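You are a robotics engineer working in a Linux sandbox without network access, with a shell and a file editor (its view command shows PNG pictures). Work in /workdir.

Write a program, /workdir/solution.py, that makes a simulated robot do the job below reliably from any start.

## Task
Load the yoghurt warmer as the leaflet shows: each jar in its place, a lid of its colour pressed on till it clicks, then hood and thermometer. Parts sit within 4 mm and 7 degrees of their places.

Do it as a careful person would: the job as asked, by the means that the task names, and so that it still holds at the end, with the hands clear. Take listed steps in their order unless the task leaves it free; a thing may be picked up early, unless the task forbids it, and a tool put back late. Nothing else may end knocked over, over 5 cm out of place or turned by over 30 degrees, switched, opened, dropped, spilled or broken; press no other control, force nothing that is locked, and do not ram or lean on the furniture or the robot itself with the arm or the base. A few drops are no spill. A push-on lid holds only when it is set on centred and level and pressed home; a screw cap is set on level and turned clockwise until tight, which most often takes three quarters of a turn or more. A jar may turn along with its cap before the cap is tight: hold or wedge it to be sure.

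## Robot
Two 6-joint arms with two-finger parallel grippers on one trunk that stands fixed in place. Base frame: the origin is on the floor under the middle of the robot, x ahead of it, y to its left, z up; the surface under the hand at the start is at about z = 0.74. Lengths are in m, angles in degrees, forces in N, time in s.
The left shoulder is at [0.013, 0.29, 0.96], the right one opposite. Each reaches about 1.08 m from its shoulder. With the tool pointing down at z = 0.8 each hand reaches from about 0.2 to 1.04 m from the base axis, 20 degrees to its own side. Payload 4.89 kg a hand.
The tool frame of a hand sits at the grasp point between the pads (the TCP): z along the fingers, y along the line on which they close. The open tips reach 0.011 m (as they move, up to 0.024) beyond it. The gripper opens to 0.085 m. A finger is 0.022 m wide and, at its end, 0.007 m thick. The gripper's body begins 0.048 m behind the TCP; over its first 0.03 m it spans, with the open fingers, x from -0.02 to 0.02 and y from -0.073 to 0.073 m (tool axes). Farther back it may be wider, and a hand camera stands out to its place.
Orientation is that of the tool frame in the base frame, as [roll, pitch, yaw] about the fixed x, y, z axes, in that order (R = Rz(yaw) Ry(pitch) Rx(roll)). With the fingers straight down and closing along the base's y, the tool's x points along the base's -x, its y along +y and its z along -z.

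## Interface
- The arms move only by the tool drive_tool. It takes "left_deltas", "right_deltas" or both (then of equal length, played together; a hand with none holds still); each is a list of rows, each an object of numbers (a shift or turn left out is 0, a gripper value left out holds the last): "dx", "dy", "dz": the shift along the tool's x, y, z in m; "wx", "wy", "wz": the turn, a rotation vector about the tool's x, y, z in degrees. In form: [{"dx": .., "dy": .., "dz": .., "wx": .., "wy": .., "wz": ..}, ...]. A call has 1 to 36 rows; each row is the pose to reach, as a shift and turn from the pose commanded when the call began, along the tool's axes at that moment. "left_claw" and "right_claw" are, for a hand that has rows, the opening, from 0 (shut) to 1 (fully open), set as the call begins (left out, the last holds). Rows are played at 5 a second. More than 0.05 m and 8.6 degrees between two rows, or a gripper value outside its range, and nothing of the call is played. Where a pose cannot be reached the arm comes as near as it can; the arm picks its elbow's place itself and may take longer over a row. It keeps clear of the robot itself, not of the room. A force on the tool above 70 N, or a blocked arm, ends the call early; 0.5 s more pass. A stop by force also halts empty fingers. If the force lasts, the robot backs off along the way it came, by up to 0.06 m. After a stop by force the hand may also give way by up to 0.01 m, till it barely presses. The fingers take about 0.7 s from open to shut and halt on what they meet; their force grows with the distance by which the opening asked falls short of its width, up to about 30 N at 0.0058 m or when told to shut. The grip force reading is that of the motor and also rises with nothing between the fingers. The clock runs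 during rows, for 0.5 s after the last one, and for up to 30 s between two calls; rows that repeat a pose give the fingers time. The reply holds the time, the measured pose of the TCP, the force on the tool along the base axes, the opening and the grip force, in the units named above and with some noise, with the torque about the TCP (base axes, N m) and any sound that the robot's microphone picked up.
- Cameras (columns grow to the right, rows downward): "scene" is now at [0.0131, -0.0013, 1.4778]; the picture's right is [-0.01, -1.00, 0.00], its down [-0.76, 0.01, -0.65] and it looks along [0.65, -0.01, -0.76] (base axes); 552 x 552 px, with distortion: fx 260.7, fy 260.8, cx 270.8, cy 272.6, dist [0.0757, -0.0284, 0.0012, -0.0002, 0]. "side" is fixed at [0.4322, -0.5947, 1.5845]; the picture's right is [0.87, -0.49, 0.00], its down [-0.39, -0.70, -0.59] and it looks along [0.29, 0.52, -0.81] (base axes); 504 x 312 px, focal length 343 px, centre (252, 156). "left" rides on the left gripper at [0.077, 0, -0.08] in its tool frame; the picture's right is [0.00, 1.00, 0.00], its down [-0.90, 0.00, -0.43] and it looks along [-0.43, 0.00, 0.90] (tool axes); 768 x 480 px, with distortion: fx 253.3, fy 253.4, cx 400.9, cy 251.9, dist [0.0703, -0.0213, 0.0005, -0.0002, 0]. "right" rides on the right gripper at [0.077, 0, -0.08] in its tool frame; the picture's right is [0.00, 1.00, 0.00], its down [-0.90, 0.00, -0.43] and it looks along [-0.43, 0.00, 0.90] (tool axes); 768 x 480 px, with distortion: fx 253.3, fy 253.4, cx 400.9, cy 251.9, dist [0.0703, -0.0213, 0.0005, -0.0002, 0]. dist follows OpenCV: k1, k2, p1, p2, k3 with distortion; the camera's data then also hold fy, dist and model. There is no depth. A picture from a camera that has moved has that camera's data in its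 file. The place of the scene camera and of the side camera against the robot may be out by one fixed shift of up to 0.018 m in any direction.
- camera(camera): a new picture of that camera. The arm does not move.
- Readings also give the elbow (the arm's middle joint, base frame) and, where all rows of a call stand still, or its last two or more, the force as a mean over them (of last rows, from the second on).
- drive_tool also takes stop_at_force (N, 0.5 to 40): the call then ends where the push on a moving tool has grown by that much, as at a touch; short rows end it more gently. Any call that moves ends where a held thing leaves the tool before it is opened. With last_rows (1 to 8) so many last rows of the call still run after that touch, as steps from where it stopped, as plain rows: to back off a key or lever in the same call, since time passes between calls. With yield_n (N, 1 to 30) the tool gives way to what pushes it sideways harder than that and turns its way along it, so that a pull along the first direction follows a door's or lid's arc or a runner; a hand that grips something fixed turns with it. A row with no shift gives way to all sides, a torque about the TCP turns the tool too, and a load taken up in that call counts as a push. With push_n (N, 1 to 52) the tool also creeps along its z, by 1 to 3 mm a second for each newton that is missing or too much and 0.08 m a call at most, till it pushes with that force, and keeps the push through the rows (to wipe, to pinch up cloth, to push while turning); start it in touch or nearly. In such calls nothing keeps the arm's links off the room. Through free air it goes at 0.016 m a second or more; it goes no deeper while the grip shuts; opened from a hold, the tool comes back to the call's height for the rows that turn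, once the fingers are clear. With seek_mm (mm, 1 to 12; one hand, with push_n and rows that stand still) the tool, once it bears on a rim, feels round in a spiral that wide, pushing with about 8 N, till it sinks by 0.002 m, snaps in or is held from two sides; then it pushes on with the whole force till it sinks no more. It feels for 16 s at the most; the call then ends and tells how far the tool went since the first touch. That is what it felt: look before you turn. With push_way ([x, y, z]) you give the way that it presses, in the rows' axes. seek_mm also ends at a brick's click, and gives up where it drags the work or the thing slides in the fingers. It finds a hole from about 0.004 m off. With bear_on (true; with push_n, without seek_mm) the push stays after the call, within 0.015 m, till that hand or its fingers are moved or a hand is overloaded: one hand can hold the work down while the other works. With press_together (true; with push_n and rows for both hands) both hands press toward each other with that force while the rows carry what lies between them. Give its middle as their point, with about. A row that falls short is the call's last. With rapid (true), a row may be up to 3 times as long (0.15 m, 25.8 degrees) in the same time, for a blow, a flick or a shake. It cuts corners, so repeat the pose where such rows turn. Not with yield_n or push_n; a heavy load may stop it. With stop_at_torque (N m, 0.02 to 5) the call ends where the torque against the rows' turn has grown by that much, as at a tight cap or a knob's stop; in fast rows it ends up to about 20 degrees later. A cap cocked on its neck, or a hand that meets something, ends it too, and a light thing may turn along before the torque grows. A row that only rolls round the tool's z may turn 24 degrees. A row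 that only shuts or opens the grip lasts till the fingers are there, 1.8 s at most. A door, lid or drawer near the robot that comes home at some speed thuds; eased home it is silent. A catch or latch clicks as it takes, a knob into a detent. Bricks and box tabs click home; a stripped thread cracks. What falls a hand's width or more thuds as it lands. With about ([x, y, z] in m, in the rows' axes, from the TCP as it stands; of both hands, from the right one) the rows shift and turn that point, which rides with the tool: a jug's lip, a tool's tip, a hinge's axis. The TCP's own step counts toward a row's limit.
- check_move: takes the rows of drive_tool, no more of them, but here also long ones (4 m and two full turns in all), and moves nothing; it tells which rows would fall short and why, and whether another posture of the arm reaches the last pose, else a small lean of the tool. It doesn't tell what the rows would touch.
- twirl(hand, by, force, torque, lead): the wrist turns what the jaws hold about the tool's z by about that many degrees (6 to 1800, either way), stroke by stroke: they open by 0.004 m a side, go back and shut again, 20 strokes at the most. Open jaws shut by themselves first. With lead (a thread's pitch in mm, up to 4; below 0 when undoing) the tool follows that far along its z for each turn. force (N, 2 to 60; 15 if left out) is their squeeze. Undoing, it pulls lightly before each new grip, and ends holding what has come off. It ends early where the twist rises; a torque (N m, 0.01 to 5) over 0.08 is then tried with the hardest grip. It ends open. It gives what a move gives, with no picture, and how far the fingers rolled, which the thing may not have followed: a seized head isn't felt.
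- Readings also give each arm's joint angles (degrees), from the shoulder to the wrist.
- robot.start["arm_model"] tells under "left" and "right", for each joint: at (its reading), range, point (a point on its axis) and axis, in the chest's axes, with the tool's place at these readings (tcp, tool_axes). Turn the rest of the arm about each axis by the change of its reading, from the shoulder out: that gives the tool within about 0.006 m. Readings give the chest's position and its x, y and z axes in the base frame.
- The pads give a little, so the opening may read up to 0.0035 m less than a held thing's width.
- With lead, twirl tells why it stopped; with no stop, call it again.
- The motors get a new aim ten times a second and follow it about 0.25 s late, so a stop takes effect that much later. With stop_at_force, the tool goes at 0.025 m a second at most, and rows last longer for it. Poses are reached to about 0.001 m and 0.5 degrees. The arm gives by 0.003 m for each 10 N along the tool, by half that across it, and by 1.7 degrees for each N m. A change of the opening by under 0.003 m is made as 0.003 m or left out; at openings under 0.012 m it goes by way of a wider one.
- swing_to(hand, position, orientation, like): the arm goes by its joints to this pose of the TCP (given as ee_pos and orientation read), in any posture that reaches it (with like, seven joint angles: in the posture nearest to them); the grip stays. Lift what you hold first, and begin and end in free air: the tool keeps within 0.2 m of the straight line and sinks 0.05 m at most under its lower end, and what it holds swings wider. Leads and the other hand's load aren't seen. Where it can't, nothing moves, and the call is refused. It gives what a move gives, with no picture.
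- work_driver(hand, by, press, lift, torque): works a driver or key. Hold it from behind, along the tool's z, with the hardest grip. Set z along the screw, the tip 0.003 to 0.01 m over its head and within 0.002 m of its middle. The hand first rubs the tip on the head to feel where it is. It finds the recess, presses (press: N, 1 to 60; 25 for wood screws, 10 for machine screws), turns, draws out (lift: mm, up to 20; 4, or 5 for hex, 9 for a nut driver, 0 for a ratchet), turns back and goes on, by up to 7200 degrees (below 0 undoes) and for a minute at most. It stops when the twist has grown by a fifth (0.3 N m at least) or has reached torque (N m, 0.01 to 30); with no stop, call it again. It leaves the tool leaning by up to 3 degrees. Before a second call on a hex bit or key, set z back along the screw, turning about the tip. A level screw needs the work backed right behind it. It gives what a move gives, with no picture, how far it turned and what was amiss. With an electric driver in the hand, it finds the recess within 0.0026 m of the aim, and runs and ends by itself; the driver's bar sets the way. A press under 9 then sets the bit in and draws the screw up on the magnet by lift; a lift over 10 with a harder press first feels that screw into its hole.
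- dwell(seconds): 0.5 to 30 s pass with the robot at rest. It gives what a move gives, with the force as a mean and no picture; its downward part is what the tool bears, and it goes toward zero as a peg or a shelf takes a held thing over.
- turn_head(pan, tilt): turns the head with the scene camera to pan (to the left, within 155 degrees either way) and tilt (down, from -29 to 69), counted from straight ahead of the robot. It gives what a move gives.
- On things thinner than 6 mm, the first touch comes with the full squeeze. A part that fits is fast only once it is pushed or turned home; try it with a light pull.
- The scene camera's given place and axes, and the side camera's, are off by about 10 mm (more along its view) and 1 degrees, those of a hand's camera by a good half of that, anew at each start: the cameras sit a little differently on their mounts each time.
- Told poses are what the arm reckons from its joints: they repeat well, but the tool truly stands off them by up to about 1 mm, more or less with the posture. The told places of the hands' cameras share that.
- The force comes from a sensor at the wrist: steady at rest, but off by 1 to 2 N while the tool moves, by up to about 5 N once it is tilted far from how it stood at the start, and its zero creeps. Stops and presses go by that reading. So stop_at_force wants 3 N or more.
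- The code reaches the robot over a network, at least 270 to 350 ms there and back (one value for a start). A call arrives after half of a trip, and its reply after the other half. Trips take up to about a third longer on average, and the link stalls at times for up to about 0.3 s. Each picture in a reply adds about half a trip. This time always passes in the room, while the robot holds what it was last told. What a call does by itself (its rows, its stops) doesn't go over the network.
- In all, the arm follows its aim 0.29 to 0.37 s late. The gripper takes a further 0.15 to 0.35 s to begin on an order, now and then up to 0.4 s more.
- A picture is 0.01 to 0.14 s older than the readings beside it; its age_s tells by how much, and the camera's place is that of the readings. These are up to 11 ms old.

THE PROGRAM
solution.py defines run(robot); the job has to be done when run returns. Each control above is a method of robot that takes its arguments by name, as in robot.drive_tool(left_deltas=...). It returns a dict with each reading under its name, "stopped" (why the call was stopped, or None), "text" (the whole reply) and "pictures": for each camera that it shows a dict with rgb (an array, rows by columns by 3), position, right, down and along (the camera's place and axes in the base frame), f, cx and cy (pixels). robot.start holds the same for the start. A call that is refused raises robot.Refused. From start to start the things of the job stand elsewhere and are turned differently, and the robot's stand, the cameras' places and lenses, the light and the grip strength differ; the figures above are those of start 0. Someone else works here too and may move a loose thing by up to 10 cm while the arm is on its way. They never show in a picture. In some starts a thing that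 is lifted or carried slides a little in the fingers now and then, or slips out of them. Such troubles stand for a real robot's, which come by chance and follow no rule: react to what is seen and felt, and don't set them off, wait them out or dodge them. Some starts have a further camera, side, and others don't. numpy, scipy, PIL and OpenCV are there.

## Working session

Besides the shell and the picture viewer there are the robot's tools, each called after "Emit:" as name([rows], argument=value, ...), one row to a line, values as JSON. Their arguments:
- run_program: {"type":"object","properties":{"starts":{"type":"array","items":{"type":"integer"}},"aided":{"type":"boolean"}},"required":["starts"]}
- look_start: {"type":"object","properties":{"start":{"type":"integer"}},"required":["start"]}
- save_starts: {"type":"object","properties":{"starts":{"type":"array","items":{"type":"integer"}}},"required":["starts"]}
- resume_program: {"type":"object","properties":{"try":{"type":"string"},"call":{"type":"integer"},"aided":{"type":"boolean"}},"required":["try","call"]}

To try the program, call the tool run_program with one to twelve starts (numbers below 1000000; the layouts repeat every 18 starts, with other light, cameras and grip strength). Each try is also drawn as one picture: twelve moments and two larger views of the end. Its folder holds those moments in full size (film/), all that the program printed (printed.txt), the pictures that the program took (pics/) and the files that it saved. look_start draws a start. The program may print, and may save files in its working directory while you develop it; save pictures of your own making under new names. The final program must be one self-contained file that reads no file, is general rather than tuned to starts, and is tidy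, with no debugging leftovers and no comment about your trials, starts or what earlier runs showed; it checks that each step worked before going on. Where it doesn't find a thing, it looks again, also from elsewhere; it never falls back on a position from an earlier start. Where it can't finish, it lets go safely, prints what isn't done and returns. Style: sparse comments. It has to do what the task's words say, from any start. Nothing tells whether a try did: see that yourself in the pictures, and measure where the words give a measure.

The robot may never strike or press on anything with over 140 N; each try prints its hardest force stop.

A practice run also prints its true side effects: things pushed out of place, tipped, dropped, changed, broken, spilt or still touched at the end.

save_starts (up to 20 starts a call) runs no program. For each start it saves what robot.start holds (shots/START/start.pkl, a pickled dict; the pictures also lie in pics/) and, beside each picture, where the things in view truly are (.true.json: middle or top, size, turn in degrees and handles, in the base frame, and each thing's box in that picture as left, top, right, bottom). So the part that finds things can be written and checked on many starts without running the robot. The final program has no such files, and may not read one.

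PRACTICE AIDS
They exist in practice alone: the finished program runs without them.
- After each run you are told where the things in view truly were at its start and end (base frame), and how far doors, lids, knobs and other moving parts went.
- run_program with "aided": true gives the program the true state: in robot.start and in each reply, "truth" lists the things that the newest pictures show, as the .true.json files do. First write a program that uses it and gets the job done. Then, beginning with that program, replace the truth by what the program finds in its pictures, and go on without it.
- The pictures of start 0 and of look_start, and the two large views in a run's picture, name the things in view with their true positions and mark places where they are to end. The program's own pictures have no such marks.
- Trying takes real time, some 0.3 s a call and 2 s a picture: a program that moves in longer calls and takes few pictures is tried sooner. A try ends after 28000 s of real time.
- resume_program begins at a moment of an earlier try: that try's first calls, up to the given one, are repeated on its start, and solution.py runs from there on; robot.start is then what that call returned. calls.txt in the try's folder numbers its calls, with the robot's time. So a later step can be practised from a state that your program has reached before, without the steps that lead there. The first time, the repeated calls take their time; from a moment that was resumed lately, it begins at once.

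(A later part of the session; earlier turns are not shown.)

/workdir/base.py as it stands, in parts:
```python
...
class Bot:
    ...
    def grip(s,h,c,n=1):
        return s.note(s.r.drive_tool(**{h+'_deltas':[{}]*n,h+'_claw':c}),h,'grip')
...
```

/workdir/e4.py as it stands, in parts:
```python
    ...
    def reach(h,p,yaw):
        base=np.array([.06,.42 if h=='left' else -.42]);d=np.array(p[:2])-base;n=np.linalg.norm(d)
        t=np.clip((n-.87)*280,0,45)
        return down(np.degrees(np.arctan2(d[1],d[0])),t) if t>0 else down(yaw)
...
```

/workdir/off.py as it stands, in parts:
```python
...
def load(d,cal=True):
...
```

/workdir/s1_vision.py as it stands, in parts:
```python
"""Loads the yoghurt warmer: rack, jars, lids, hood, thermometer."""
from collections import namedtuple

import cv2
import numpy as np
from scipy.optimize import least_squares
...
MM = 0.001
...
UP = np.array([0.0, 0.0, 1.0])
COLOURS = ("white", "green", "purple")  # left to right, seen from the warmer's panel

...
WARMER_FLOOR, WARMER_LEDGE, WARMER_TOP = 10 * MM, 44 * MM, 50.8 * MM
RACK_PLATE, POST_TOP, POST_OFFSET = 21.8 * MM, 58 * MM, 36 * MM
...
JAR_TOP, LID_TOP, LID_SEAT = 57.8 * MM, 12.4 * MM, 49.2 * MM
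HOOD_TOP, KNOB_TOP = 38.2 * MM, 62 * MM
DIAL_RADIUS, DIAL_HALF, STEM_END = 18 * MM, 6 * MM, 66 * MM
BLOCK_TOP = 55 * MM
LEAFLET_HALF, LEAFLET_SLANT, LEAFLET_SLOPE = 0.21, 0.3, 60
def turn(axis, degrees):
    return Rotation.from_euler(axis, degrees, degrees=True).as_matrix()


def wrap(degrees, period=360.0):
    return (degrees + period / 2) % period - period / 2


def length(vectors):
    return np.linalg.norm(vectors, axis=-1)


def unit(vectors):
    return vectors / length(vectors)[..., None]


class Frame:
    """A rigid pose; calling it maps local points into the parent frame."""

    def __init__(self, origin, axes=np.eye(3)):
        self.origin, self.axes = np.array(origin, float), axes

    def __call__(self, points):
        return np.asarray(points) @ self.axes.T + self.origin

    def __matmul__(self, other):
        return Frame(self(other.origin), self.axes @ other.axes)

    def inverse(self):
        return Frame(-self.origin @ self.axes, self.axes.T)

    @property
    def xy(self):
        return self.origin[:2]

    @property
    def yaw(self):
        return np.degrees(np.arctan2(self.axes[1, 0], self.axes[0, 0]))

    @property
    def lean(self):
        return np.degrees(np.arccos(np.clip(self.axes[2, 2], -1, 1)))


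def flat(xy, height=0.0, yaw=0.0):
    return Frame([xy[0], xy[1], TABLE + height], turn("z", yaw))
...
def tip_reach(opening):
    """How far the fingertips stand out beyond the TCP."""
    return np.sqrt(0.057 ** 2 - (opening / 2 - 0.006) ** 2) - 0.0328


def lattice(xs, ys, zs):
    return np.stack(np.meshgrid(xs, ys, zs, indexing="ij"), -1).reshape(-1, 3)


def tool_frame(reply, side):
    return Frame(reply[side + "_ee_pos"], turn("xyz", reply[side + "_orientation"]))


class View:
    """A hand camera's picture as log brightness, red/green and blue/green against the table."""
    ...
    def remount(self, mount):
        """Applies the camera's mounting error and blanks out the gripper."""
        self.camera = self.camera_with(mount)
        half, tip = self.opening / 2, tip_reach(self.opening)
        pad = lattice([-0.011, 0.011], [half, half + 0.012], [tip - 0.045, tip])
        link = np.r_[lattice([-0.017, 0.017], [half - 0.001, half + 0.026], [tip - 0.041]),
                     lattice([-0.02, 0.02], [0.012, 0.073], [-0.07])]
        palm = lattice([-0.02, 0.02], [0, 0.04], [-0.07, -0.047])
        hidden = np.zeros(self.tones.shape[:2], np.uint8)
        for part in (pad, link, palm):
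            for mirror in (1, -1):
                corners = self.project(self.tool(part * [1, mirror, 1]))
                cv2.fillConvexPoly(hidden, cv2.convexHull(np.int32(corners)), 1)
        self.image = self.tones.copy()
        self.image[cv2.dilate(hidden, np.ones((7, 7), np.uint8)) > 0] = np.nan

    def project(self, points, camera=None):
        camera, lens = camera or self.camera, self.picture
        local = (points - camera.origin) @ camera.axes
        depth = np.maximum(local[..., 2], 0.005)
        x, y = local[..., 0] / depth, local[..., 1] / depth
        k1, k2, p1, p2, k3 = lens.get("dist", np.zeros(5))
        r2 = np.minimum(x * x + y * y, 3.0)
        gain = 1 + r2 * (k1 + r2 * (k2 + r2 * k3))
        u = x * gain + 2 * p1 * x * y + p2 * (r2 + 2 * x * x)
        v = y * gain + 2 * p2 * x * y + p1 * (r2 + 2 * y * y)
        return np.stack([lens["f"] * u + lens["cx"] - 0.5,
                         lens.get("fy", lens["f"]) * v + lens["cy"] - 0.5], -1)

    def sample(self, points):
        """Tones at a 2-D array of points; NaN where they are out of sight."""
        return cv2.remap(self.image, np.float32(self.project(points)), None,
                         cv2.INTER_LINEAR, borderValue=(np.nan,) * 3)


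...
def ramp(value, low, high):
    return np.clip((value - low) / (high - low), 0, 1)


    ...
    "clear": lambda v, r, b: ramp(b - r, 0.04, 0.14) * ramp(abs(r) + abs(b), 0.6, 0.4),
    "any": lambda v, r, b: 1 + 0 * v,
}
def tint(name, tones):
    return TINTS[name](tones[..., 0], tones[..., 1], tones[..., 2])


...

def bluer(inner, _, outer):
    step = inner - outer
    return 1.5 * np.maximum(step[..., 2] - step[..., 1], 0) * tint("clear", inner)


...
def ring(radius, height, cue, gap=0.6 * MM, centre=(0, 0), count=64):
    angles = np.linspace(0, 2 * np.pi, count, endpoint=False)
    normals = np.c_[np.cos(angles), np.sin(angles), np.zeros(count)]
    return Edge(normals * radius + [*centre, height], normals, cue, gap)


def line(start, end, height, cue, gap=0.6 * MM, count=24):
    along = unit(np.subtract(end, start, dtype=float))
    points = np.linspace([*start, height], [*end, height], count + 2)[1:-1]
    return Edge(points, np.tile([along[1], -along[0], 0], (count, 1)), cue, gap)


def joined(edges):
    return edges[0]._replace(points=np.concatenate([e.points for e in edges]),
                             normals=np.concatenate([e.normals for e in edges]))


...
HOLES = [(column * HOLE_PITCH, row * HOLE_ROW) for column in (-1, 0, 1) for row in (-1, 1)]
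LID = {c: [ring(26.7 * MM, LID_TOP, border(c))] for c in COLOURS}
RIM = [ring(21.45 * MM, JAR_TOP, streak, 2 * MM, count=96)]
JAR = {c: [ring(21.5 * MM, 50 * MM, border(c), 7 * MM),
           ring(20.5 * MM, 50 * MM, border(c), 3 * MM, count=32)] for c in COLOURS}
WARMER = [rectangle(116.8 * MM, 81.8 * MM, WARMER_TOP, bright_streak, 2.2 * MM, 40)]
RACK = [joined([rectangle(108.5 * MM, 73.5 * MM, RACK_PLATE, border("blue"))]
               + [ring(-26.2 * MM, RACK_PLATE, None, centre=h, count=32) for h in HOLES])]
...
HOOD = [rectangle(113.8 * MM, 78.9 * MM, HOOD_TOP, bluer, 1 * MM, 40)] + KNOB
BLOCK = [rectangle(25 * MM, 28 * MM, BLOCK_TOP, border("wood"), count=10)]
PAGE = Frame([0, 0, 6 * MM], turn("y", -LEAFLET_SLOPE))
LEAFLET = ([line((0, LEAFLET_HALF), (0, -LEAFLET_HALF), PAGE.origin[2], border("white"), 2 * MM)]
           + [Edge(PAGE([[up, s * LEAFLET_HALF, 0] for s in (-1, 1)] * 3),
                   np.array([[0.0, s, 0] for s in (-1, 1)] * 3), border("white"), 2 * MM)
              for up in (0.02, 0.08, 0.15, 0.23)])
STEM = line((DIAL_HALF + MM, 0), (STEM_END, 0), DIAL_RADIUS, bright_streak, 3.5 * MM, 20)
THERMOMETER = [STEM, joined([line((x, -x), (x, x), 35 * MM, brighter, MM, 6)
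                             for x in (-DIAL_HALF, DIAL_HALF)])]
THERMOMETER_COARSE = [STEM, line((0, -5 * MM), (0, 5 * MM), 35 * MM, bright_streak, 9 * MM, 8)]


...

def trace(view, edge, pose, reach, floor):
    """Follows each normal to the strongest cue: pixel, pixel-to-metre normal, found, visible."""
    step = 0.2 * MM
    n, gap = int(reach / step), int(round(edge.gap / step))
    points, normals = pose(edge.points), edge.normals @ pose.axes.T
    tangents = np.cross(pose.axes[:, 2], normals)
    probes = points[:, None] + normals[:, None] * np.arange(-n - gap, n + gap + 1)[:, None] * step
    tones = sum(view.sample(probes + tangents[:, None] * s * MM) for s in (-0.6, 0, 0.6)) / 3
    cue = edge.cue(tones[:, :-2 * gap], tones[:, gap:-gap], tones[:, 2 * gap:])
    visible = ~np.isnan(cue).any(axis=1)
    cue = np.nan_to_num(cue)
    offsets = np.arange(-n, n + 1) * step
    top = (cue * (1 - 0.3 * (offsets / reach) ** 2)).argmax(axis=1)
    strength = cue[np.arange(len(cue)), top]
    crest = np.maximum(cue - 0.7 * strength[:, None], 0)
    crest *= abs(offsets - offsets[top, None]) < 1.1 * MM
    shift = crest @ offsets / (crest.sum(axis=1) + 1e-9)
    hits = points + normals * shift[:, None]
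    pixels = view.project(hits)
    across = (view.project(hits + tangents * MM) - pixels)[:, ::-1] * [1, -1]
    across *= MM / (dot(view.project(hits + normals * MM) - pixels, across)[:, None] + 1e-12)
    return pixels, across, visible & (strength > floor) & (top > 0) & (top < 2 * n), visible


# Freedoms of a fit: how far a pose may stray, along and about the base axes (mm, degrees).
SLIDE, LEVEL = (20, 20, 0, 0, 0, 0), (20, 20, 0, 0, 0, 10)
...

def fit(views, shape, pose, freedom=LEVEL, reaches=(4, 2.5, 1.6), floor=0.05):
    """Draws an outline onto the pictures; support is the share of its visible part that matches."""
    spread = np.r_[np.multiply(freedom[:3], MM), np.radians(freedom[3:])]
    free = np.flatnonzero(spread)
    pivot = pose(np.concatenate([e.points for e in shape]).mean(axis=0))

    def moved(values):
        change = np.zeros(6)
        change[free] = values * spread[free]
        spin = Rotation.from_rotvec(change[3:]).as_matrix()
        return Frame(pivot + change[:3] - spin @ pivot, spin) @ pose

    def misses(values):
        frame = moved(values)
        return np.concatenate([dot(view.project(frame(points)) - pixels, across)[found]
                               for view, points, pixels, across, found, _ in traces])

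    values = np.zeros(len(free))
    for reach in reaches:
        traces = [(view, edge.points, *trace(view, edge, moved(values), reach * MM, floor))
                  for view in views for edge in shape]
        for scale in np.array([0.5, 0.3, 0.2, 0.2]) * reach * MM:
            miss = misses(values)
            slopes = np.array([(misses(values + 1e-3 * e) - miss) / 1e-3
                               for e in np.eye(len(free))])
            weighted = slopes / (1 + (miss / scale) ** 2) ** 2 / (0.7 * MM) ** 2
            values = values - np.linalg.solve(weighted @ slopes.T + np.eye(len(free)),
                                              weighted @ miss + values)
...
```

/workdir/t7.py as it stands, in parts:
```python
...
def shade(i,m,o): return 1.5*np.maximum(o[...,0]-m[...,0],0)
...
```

```bash
cd /workdir && export OMP_NUM_THREADS=1 && python - <<'E'
s=open('s1_vision.py').read()
s=s.replace("from collections import namedtuple\n","from collections import namedtuple\nfrom functools import lru_cache\nfrom itertools import permutations, product\n")
s=s.replace('''THERMOMETER = [STEM, joined([line((x, -x), (x, x), 35 * MM, brighter, MM, 6)
                             for x in (-DIAL_HALF, DIAL_HALF)])]
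THERMOMETER_COARSE = [STEM, line((0, -5 * MM), (0, 5 * MM), 35 * MM, bright_streak, 9 * MM, 8)]
''','''DIAL_FACES = joined([line((x, -x), (x, x), 35.5 * MM, brighter, MM, 6)
                     for x in (-DIAL_HALF, DIAL_HALF)])
DIAL_GLINT = line((0, -5 * MM), (0, 5 * MM), 35.5 * MM, bright_streak, 9 * MM, 8)
DIAL_SHADOW = ring(20 * MM, 0, shade, 20 * MM, count=12)
''')
s=s.replace('''def bluer(''','''def shade(_, middle, outer):
    return 1.5 * np.maximum(outer[..., 0] - middle[..., 0], 0)


def bluer(''')
s=s.replace('''    "any": lambda v, r, b: 1 + 0 * v,''','''    "grey": lambda v, r, b: ramp(abs(r) + abs(b), 0.25, 0.12),''')
a=s.index("        hidden = np.zeros(self.tones");b=s.index("    def project(")
s=s[:a]+'''        self.image = self.tones.copy()
        for part, mirror in product((pad, link, palm), (1, -1)):
            self.blank(self.tool(part * [1, mirror, 1]))

    def blank(self, corners):
        hull = cv2.convexHull(np.int32(self.project(corners)))
        cv2.fillConvexPoly(self.image, hull, (np.nan,) * 3)
        cv2.polylines(self.image, [hull], True, (np.nan,) * 3, 6)

    def without(self, things):
        """A copy in which these things are blanked out."""
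        view = copy(self)
        view.image = self.image.copy()
        for thing in things:
            for solid in thing.kind.solids:
                view.blank(thing.pose(solid.points))
        return view

'''+s[b:]
s=s.replace("from functools","from copy import copy\nfrom functools")
s=s.replace("along and about the base axes (mm, degrees)","along and about the pivot's axes (mm, degrees)")
s=s.replace("reaches=(4, 2.5, 1.6), floor=0.05):","reaches=(4, 2.5, 1.6), pivot=None):")
s=s.replace("reach * MM, floor))","reach * MM))").replace("def trace(view, edge, pose, reach, floor):","def trace(view, edge, pose, reach):").replace("strength > floor","strength > 0.05")
s=s.replace("    pivot = pose(np.concatenate([e.points for e in shape]).mean(axis=0))\n","    pivot = pivot or Frame(pose(np.concatenate([e.points for e in shape]).mean(axis=0)))\n    local = pivot.inverse() @ pose\n")
s=s.replace('''        spin = Rotation.from_rotvec(change[3:]).as_matrix()
        return Frame(pivot + change[:3] - spin @ pivot, spin) @ pose
''','''        return pivot @ Frame(change[:3], Rotation.from_rotvec(change[3:]).as_matrix()) @ local
''')
s=s.replace('''    @property
    def lean(self):
        return np.degrees(np.arccos(np.clip(self.axes[2, 2], -1, 1)))
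''','''    @property
    def lean(self):
        return np.degrees(np.arccos(min(abs(self.axes[2, 2]), 1)))

    @property
    def rotation(self):
        return Rotation.from_matrix(self.axes).as_rotvec(degrees=True)

    def shifted(self, shift):
        return Frame(self.origin + shift, self.axes)

    def spun(self, degrees):
        return Frame(self.origin, turn("z", degrees) @ self.axes)
''')
s+='''

def read_plan(views, leaflet):
    """The colour for each hole, from the leaflet's view from above; None if it is unreadable."""
    discs = np.array([[0.0635 + 0.395 * y, -0.1515 - 0.395 * x, 0] for x, y in HOLES])
    shifts = lattice(*[np.arange(-12, 13, 2) * MM] * 2, [0])
    probes = shifts[:, None, None] + discs[:, None] + ring(5 * MM, 0, None, count=8).points
    readings = []
    for view in views:
        tones = view.sample((leaflet @ PAGE)(probes).reshape(-1, 8, 3)).reshape(probes.shape)
        match = {colour: np.nan_to_num(tint(printed, tones)).mean(axis=2)
                 for colour, printed in zip(COLOURS, ("grey", "green", "purple"))}
        readings += [(np.prod([match[c][:, i] for i, c in enumerate(plan)], axis=0).max(), plan)
                     for plan in set(permutations(COLOURS * 2))]
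    score, plan = max(readings)
    return plan if score > 0.3 else None


def face_panel(views, warmer):
    """The warmer's pose turned so that its teal panel is on the -y wall."""
    wall = lattice(np.linspace(-0.06, 0.06, 25), [-0.083], np.linspace(0.014, 0.032, 5))

    def evidence(pose):
        shares = [np.nan_to_num(tint("teal", view.sample(pose(wall)[None]))).mean()
                  for view in views
                  if unit(pose.inverse()(view.camera.origin) - wall.mean(axis=0))[1] < -0.2]
        return max(shares, default=0.05)

    return max(warmer, warmer.spun(180), key=evidence)
'''
s=s.replace('COLOURS = ("white", "green", "purple")  # left to right, seen from the warmer\'s panel','COLOURS = ("white", "green", "purple")')
# thermometer frame: origin at the dial's centre
s=s.replace("(STEM_END, 0), DIAL_RADIUS, bright_streak","(STEM_END, 0), 0, bright_streak").replace("35.5 * MM","17.5 * MM").replace("ring(20 * MM, 0, shade","ring(20 * MM, -DIAL_RADIUS, shade")
open('s1_vision.py','w').write(s)
E
cat > s2_arm.py <<'E'


# ---------------------------------------------------------------- parts

DOWN = np.diag([-1.0, 1.0, -1.0])
CAMERA = np.array([0.077, 0.0, -0.08])
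FULL_OPENING = 0.0853


def hand_axes(yaw, tilt=0):
    return turn("yz", [-tilt, yaw]) @ DOWN


class Solid:
    """An upright box or cylinder, for keeping clear and for masking."""

    def __init__(self, half, low, high, frame=Frame([0, 0, 0])):
        self.frame = frame @ Frame(UP * (low + high) / 2)
        self.radius = half if np.isscalar(half) else 0
        self.half = np.r_[np.broadcast_to(half, 2) - self.radius, (high - low) / 2]
        if self.radius:
            points = [ring(half, s * self.half[2], None, count=16).points for s in (-1, 1)]
        else:
            points = [lattice(*[np.linspace(-1, 1, 5)] * 2, [-1, 1]) * self.half]
        self.points = self.frame(np.concatenate(points))

    def distance(self, points):
        outside = np.maximum(abs(self.frame.inverse()(points)) - self.half, 0)
        return np.hypot(np.maximum(length(outside[:, :2]) - self.radius, 0), outside[:, 2])


Grip = namedtuple("Grip", "tool width anchor")


def grips(anchor, depth, width, yaws=range(0, 360, 15), tilts=(0, 12, 22, 32, 42, -22, -42)):
    """Tool poses that hold a part at `anchor`, with the fingertips `depth` below it."""
    found = []
    for yaw, tilt in product(yaws, tilts):
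        axes = hand_axes(yaw, tilt)
        dip = depth * abs(axes[2, 2]) + 0.011 * abs(axes[2, 0]) - depth
        origin = anchor - axes[:, 2] * (tip_reach(width) - depth) + UP * dip
        found.append(Grip(Frame(origin, axes), width, anchor))
    return found


@dataclass(eq=False)
class Kind:
    name: str
    shape: list
    solids: list
    least: float            # the sweep score from which it counts as seen
    yaws: range = range(1)  # the turns that look different
    coarse: list = None
    grips: list = None
    rest: float = 0.0       # height of its origin when it lies on the table
    steepest: float = 1.0   # how far the hand may lean while fitting it


POSTS = [(-POST_OFFSET, 0, 0), (POST_OFFSET, 0, 0)]
LEAFLET_KIND = Kind(
    "leaflet", LEAFLET,
    [Solid((LEAFLET_SLANT / 2, LEAFLET_HALF + 5 * MM), -0.01, 0.004,
           PAGE @ Frame([LEAFLET_SLANT / 2, 0, 0])),
     Solid((0.08, LEAFLET_HALF), 0, 0.008, Frame([0.08, 0, 0]))],
    0.3, range(-40, 41))
WARMER_KIND = Kind(
    "warmer", WARMER,
    [Solid(half, 0, WARMER_TOP, Frame(np.multiply(middle, s))) for s in (-1, 1)
     for half, middle in (((0.004, 0.083), (0.114, 0, 0)), ((0.118, 0.004), (0, 0.079, 0)))]
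    + [Solid((0.118, 0.083), 0, WARMER_FLOOR)],
    0.18, range(0, 180, 2))
BLOCK_KIND = Kind("block", BLOCK, [Solid((0.026, 0.029), 0, BLOCK_TOP)], 0.4, range(0, 180, 6))
RACK_KIND = Kind(
    "rack", RACK,
    [Solid((0.1085, 0.0735), 0, RACK_PLATE)] + [Solid(0.006, 0, POST_TOP, Frame(p)) for p in POSTS],
    0.4, range(0, 180, 3), steepest=35,
    grips=[g for p in POSTS for g in grips(p + UP * 0.045, 0.02, 0.011)])
HOOD_KIND = Kind(
    "hood", HOOD, [Solid((0.114, 0.079), 0, HOOD_TOP), Solid(0.014, HOOD_TOP, KNOB_TOP)],
    0.28, range(0, 180, 2), steepest=35, grips=grips(UP * 0.058, 0.016, 0.028))
LID_KINDS = {c: Kind(c + " lid", LID[c], [Solid(0.027, 0, LID_TOP)], 0.5,
                     grips=grips(UP * 0.012, 0.01, 0.054)) for c in COLOURS}
JAR_KINDS = {c: Kind(c + " jar", RIM, [Solid(0.025, 0, JAR_TOP)], 0.45, coarse=JAR[c], steepest=25,
                     grips=grips(UP * 0.042, 0.014, 0.05)) for c in COLOURS}
THERMOMETER_KIND = Kind(
    "thermometer", [STEM, DIAL_FACES],
    [Solid(radius, -DIAL_HALF, end, Frame([0, 0, 0], turn("y", 90)))
     for radius, end in ((DIAL_RADIUS, DIAL_HALF), (2.5 * MM, STEM_END))],
    0.2, range(0, 360, 4), [STEM, DIAL_GLINT, DIAL_SHADOW], rest=DIAL_RADIUS, steepest=50,
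    grips=(grips(np.zeros(3), 0.013, 0.036, (180,), (-45,))
           + grips(np.zeros(3), 0.013, 0.036, (0, 180), (0, 15, -15, 30, -30))
           + grips(UP * 0.014, 0.009, 0.012, (90, 270), (0, 15, -15, 30, -30))))


class Thing:
    """A thing on the table or, once it is fitted, riding on its host."""

    def __init__(self, kind):
        self.kind, self.host, self.local = kind, None, None
        self.points = np.concatenate([solid.points for solid in kind.solids])

    @property
    def pose(self):
        return self.host.pose @ self.local if self.host else self.local

    @pose.setter
    def pose(self, pose):
        self.local = self.host.pose.inverse() @ pose if self.host else pose

    def move_to(self, host, pose):
        self.host = host
        self.pose = pose

    def distance(self, points):
        local = self.pose.inverse()(points)
        return np.min([solid.distance(local) for solid in self.kind.solids], axis=0)


# ---------------------------------------------------------------- arms

class Mishap(Exception):
    """A step did not go as expected."""


@lru_cache(maxsize=64)
def hand_points(opening):
    half, tip = opening / 2, tip_reach(opening)
    parts = [lattice([-0.011, 0, 0.011], [half, half + 0.007 + up / 8], [tip - up])
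             for up in np.linspace(0, 0.036, 5)]
    parts += [lattice([-0.017, 0, 0.017], half + np.linspace(0, 0.026, 3), [tip - 0.041]),
              lattice([-0.02, 0.02], np.linspace(0.008, 0.073, 5), [-0.048]),
              lattice(np.linspace(-0.056, 0.1, 8), [0.015, 0.045], [-0.08, -0.12])]
    return np.concatenate([part * [1, mirror, 1] for part in parts for mirror in (1, -1)])


class Arm:
    def __init__(self, robot, side):
        self.robot, self.side, self.sign = robot, side, 1 if side == "left" else -1
        self.shoulder = np.array([0.06, 0.42 * self.sign, 0.96])
        self.home = Frame([0.42, 0.62 * self.sign, 1.07], hand_axes(0))
        self.mount, self.grey = np.zeros(6), None
        self.held, self.grip, self.clicked = None, None, False
        self.read(robot.start)
        self.aim, self.samples = self.pose, 1

    def read(self, reply):
        self.pose = tool_frame(reply, self.side)
        self.opening = reply[self.side + "_grip_width"]
        self.clicked |= "snap" in str(reply.get("heard"))

    def wrist(self, tool):
        """For a tool pose: the arm's heading, its stretch, the last joint's angle, wrist points."""
        x, _, z = tool.axes.T
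        centre = tool.origin - 0.242 * z
        out = centre - self.shoulder
        heading = (np.arctan2(out[1], out[0])
                   + self.sign * np.arcsin(min(0.133 / length(out[:2]), 1)))
        left = np.array([-np.sin(heading), np.cos(heading), 0])
        axis = unit(np.cross(z, left))
        bend = centre - 0.1 * axis
        forearm = bend + 0.133 * self.sign * left
        roll = np.degrees(np.arccos(np.clip(-x @ axis, -1, 1)))
        points = np.array([centre + 0.11 * z, centre + 0.05 * z, centre, bend, forearm])
        return np.degrees(heading), length(forearm - self.shoulder), roll, points

    def effort(self, tool):
        """How awkward a pose is; infinite out of reach."""
        _, stretch, roll, _ = self.wrist(tool)
        if not 0.25 < stretch < 0.806 or roll > 155:
            return np.inf
        return tool.lean / 20 + (roll / 130) ** 2 + ramp(stretch, 0.77, 0.806) ** 2

    def path(self, start, goal, step):
        """Poses between two tool poses, turning the way that the last joint allows."""
        ends = []
        for tool in (start, goal):
            roll, pitch, yaw = Rotation.from_matrix(tool.axes @ DOWN).as_euler("xyz", degrees=True)
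            heading = self.wrist(tool)[0]
            ends.append(np.r_[tool.origin, roll, pitch, heading + wrap(yaw - heading)])
        change = ends[1] - ends[0]
        count = int(max(length(change[:3]) / step, length(change[3:]) / 7)) + 1
        return [Frame(p[:3], turn("xyz", p[3:]) @ DOWN) for p in np.linspace(*ends, count + 1)[1:]]

    def drive(self, poses, **options):
        steps = [self.aim.inverse() @ pose for pose in poses]
        rows = [dict(zip(("dx", "dy", "dz", "wx", "wy", "wz"), np.r_[s.origin, s.rotation].tolist()))
                for s in steps]
        reply = self.robot.drive_tool(**{self.side + "_deltas": rows}, **options)
        self.read(reply)
        self.aim = Frame(poses[-1].origin, Rotation.from_matrix(poses[-1].axes).as_matrix())
        stopped = reply["stopped"] or ""
        if "as much as was asked" in stopped:
            self.aim.origin[2] = self.pose.origin[2]
        if ("push_n" in options or "measured" in stopped
                or length(self.aim.origin - self.pose.origin) > 3 * MM
                or length((self.aim.inverse() @ self.pose).rotation) > 2):
            self.aim, self.samples = self.pose, 0
        if self.held and self.opening < self.grip.width - 8 * MM:
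            thing = self.release()
            thing.pose = None
            raise Mishap(f"the {thing.kind.name} slipped out of the fingers")
        return stopped

    def follow(self, poses):
        """Free-air moves, which also refine the estimate of the commanded pose."""
        for i in range(0, len(poses), 22):
            batch = poses[i:i + 22]
            if self.drive(batch + batch[-1:]):
                return False
            self.samples += 1
            error, gain = self.aim.inverse() @ self.pose, max(1 / self.samples, 0.1)
            spin = Rotation.from_rotvec(error.rotation * gain, degrees=True).as_matrix()
            self.aim = self.aim @ Frame(error.origin * gain, spin)
        return length(self.pose.origin - poses[-1].origin) < 3 * MM

    def move(self, goal, step=0.025):
        for _ in range(3):
            if self.follow(self.path(self.aim, goal, step)):
                return
        raise Mishap(f"the {self.side} arm is held up")

    def lower(self, goal, force=5, step=5 * MM):
        """Goes down until it touches something; returns the height left to the goal."""
        poses = self.path(self.aim, goal, step)
        for i in range(0, len(poses), 36):
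            if self.drive(poses[i:i + 36], stop_at_force=force):
                break
        return self.pose.origin[2] - goal.origin[2]

    def jaws(self, opening):
        self.drive([self.aim] * 2, **{self.side + "_claw": min(opening / FULL_OPENING, 1.0)})

    def release(self):
        thing, self.held = self.held, None
        thing.move_to(None, thing.pose)
        return thing

    def picture(self):
        return self.robot.camera(camera=self.side)

    def view(self, reply=None):
        return View(reply or self.picture(), self.side, self.mount, self.grey)

    def body(self, tool, opening=None):
        """Points on the hand and on what it holds."""
        points = hand_points(round(opening or self.opening, 3))
        return tool(np.r_[points, self.held.local(self.held.points)] if self.held else points)
E
sed -i 's/^from functools/from dataclasses import dataclass\nfrom functools/' s1_vision.py
python - <<'E'
import pickle
r=pickle.load(open('/workdir/runs/004_start1/p08_left_lid.pkl','rb'));print(r['text'][:900]);print(r['truth'][0])
E
grep -o "stopped in.*" runs/004_start1/log.txt | sort | uniq | cut -c1-250
```

```text
taken
{'name': 'yoghurt warmer', 'centre': [0.662, 0.182, 0.765], 'size': [0.236, 0.166, 0.051], 'yaw': -90.0, 'tilt': 0, 'foot_top_z': [0.74, 0.791]}
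stopped in row 1 (left hand): the force on the tool changed by as much as was asked; the commanded pose now lies on the row's line, as far along as the tool got {'stopped in row 1 (left hand)': "the force on the tool changed by as much as was asked; 
stopped in row 2 (left hand): the force on the tool changed by as much as was asked; the commanded pose now lies on the row's line, as far along as the tool got {'stopped in row 2 (left hand)': "the force on the tool changed by as much as was asked; 
stopped in row 2 (left hand): the held thing left the tool; the commanded pose is now the measured one {'stopped in row 2 (left hand)': 'the held thing left the tool; the commanded pose is now the measured one'}
stopped in row 3 (left hand): the held thing left the tool; the commanded pose is now the measured one {'stopped in row 3 (left hand)': 'the held thing left the tool; the commanded pose is now the measured one'}
```

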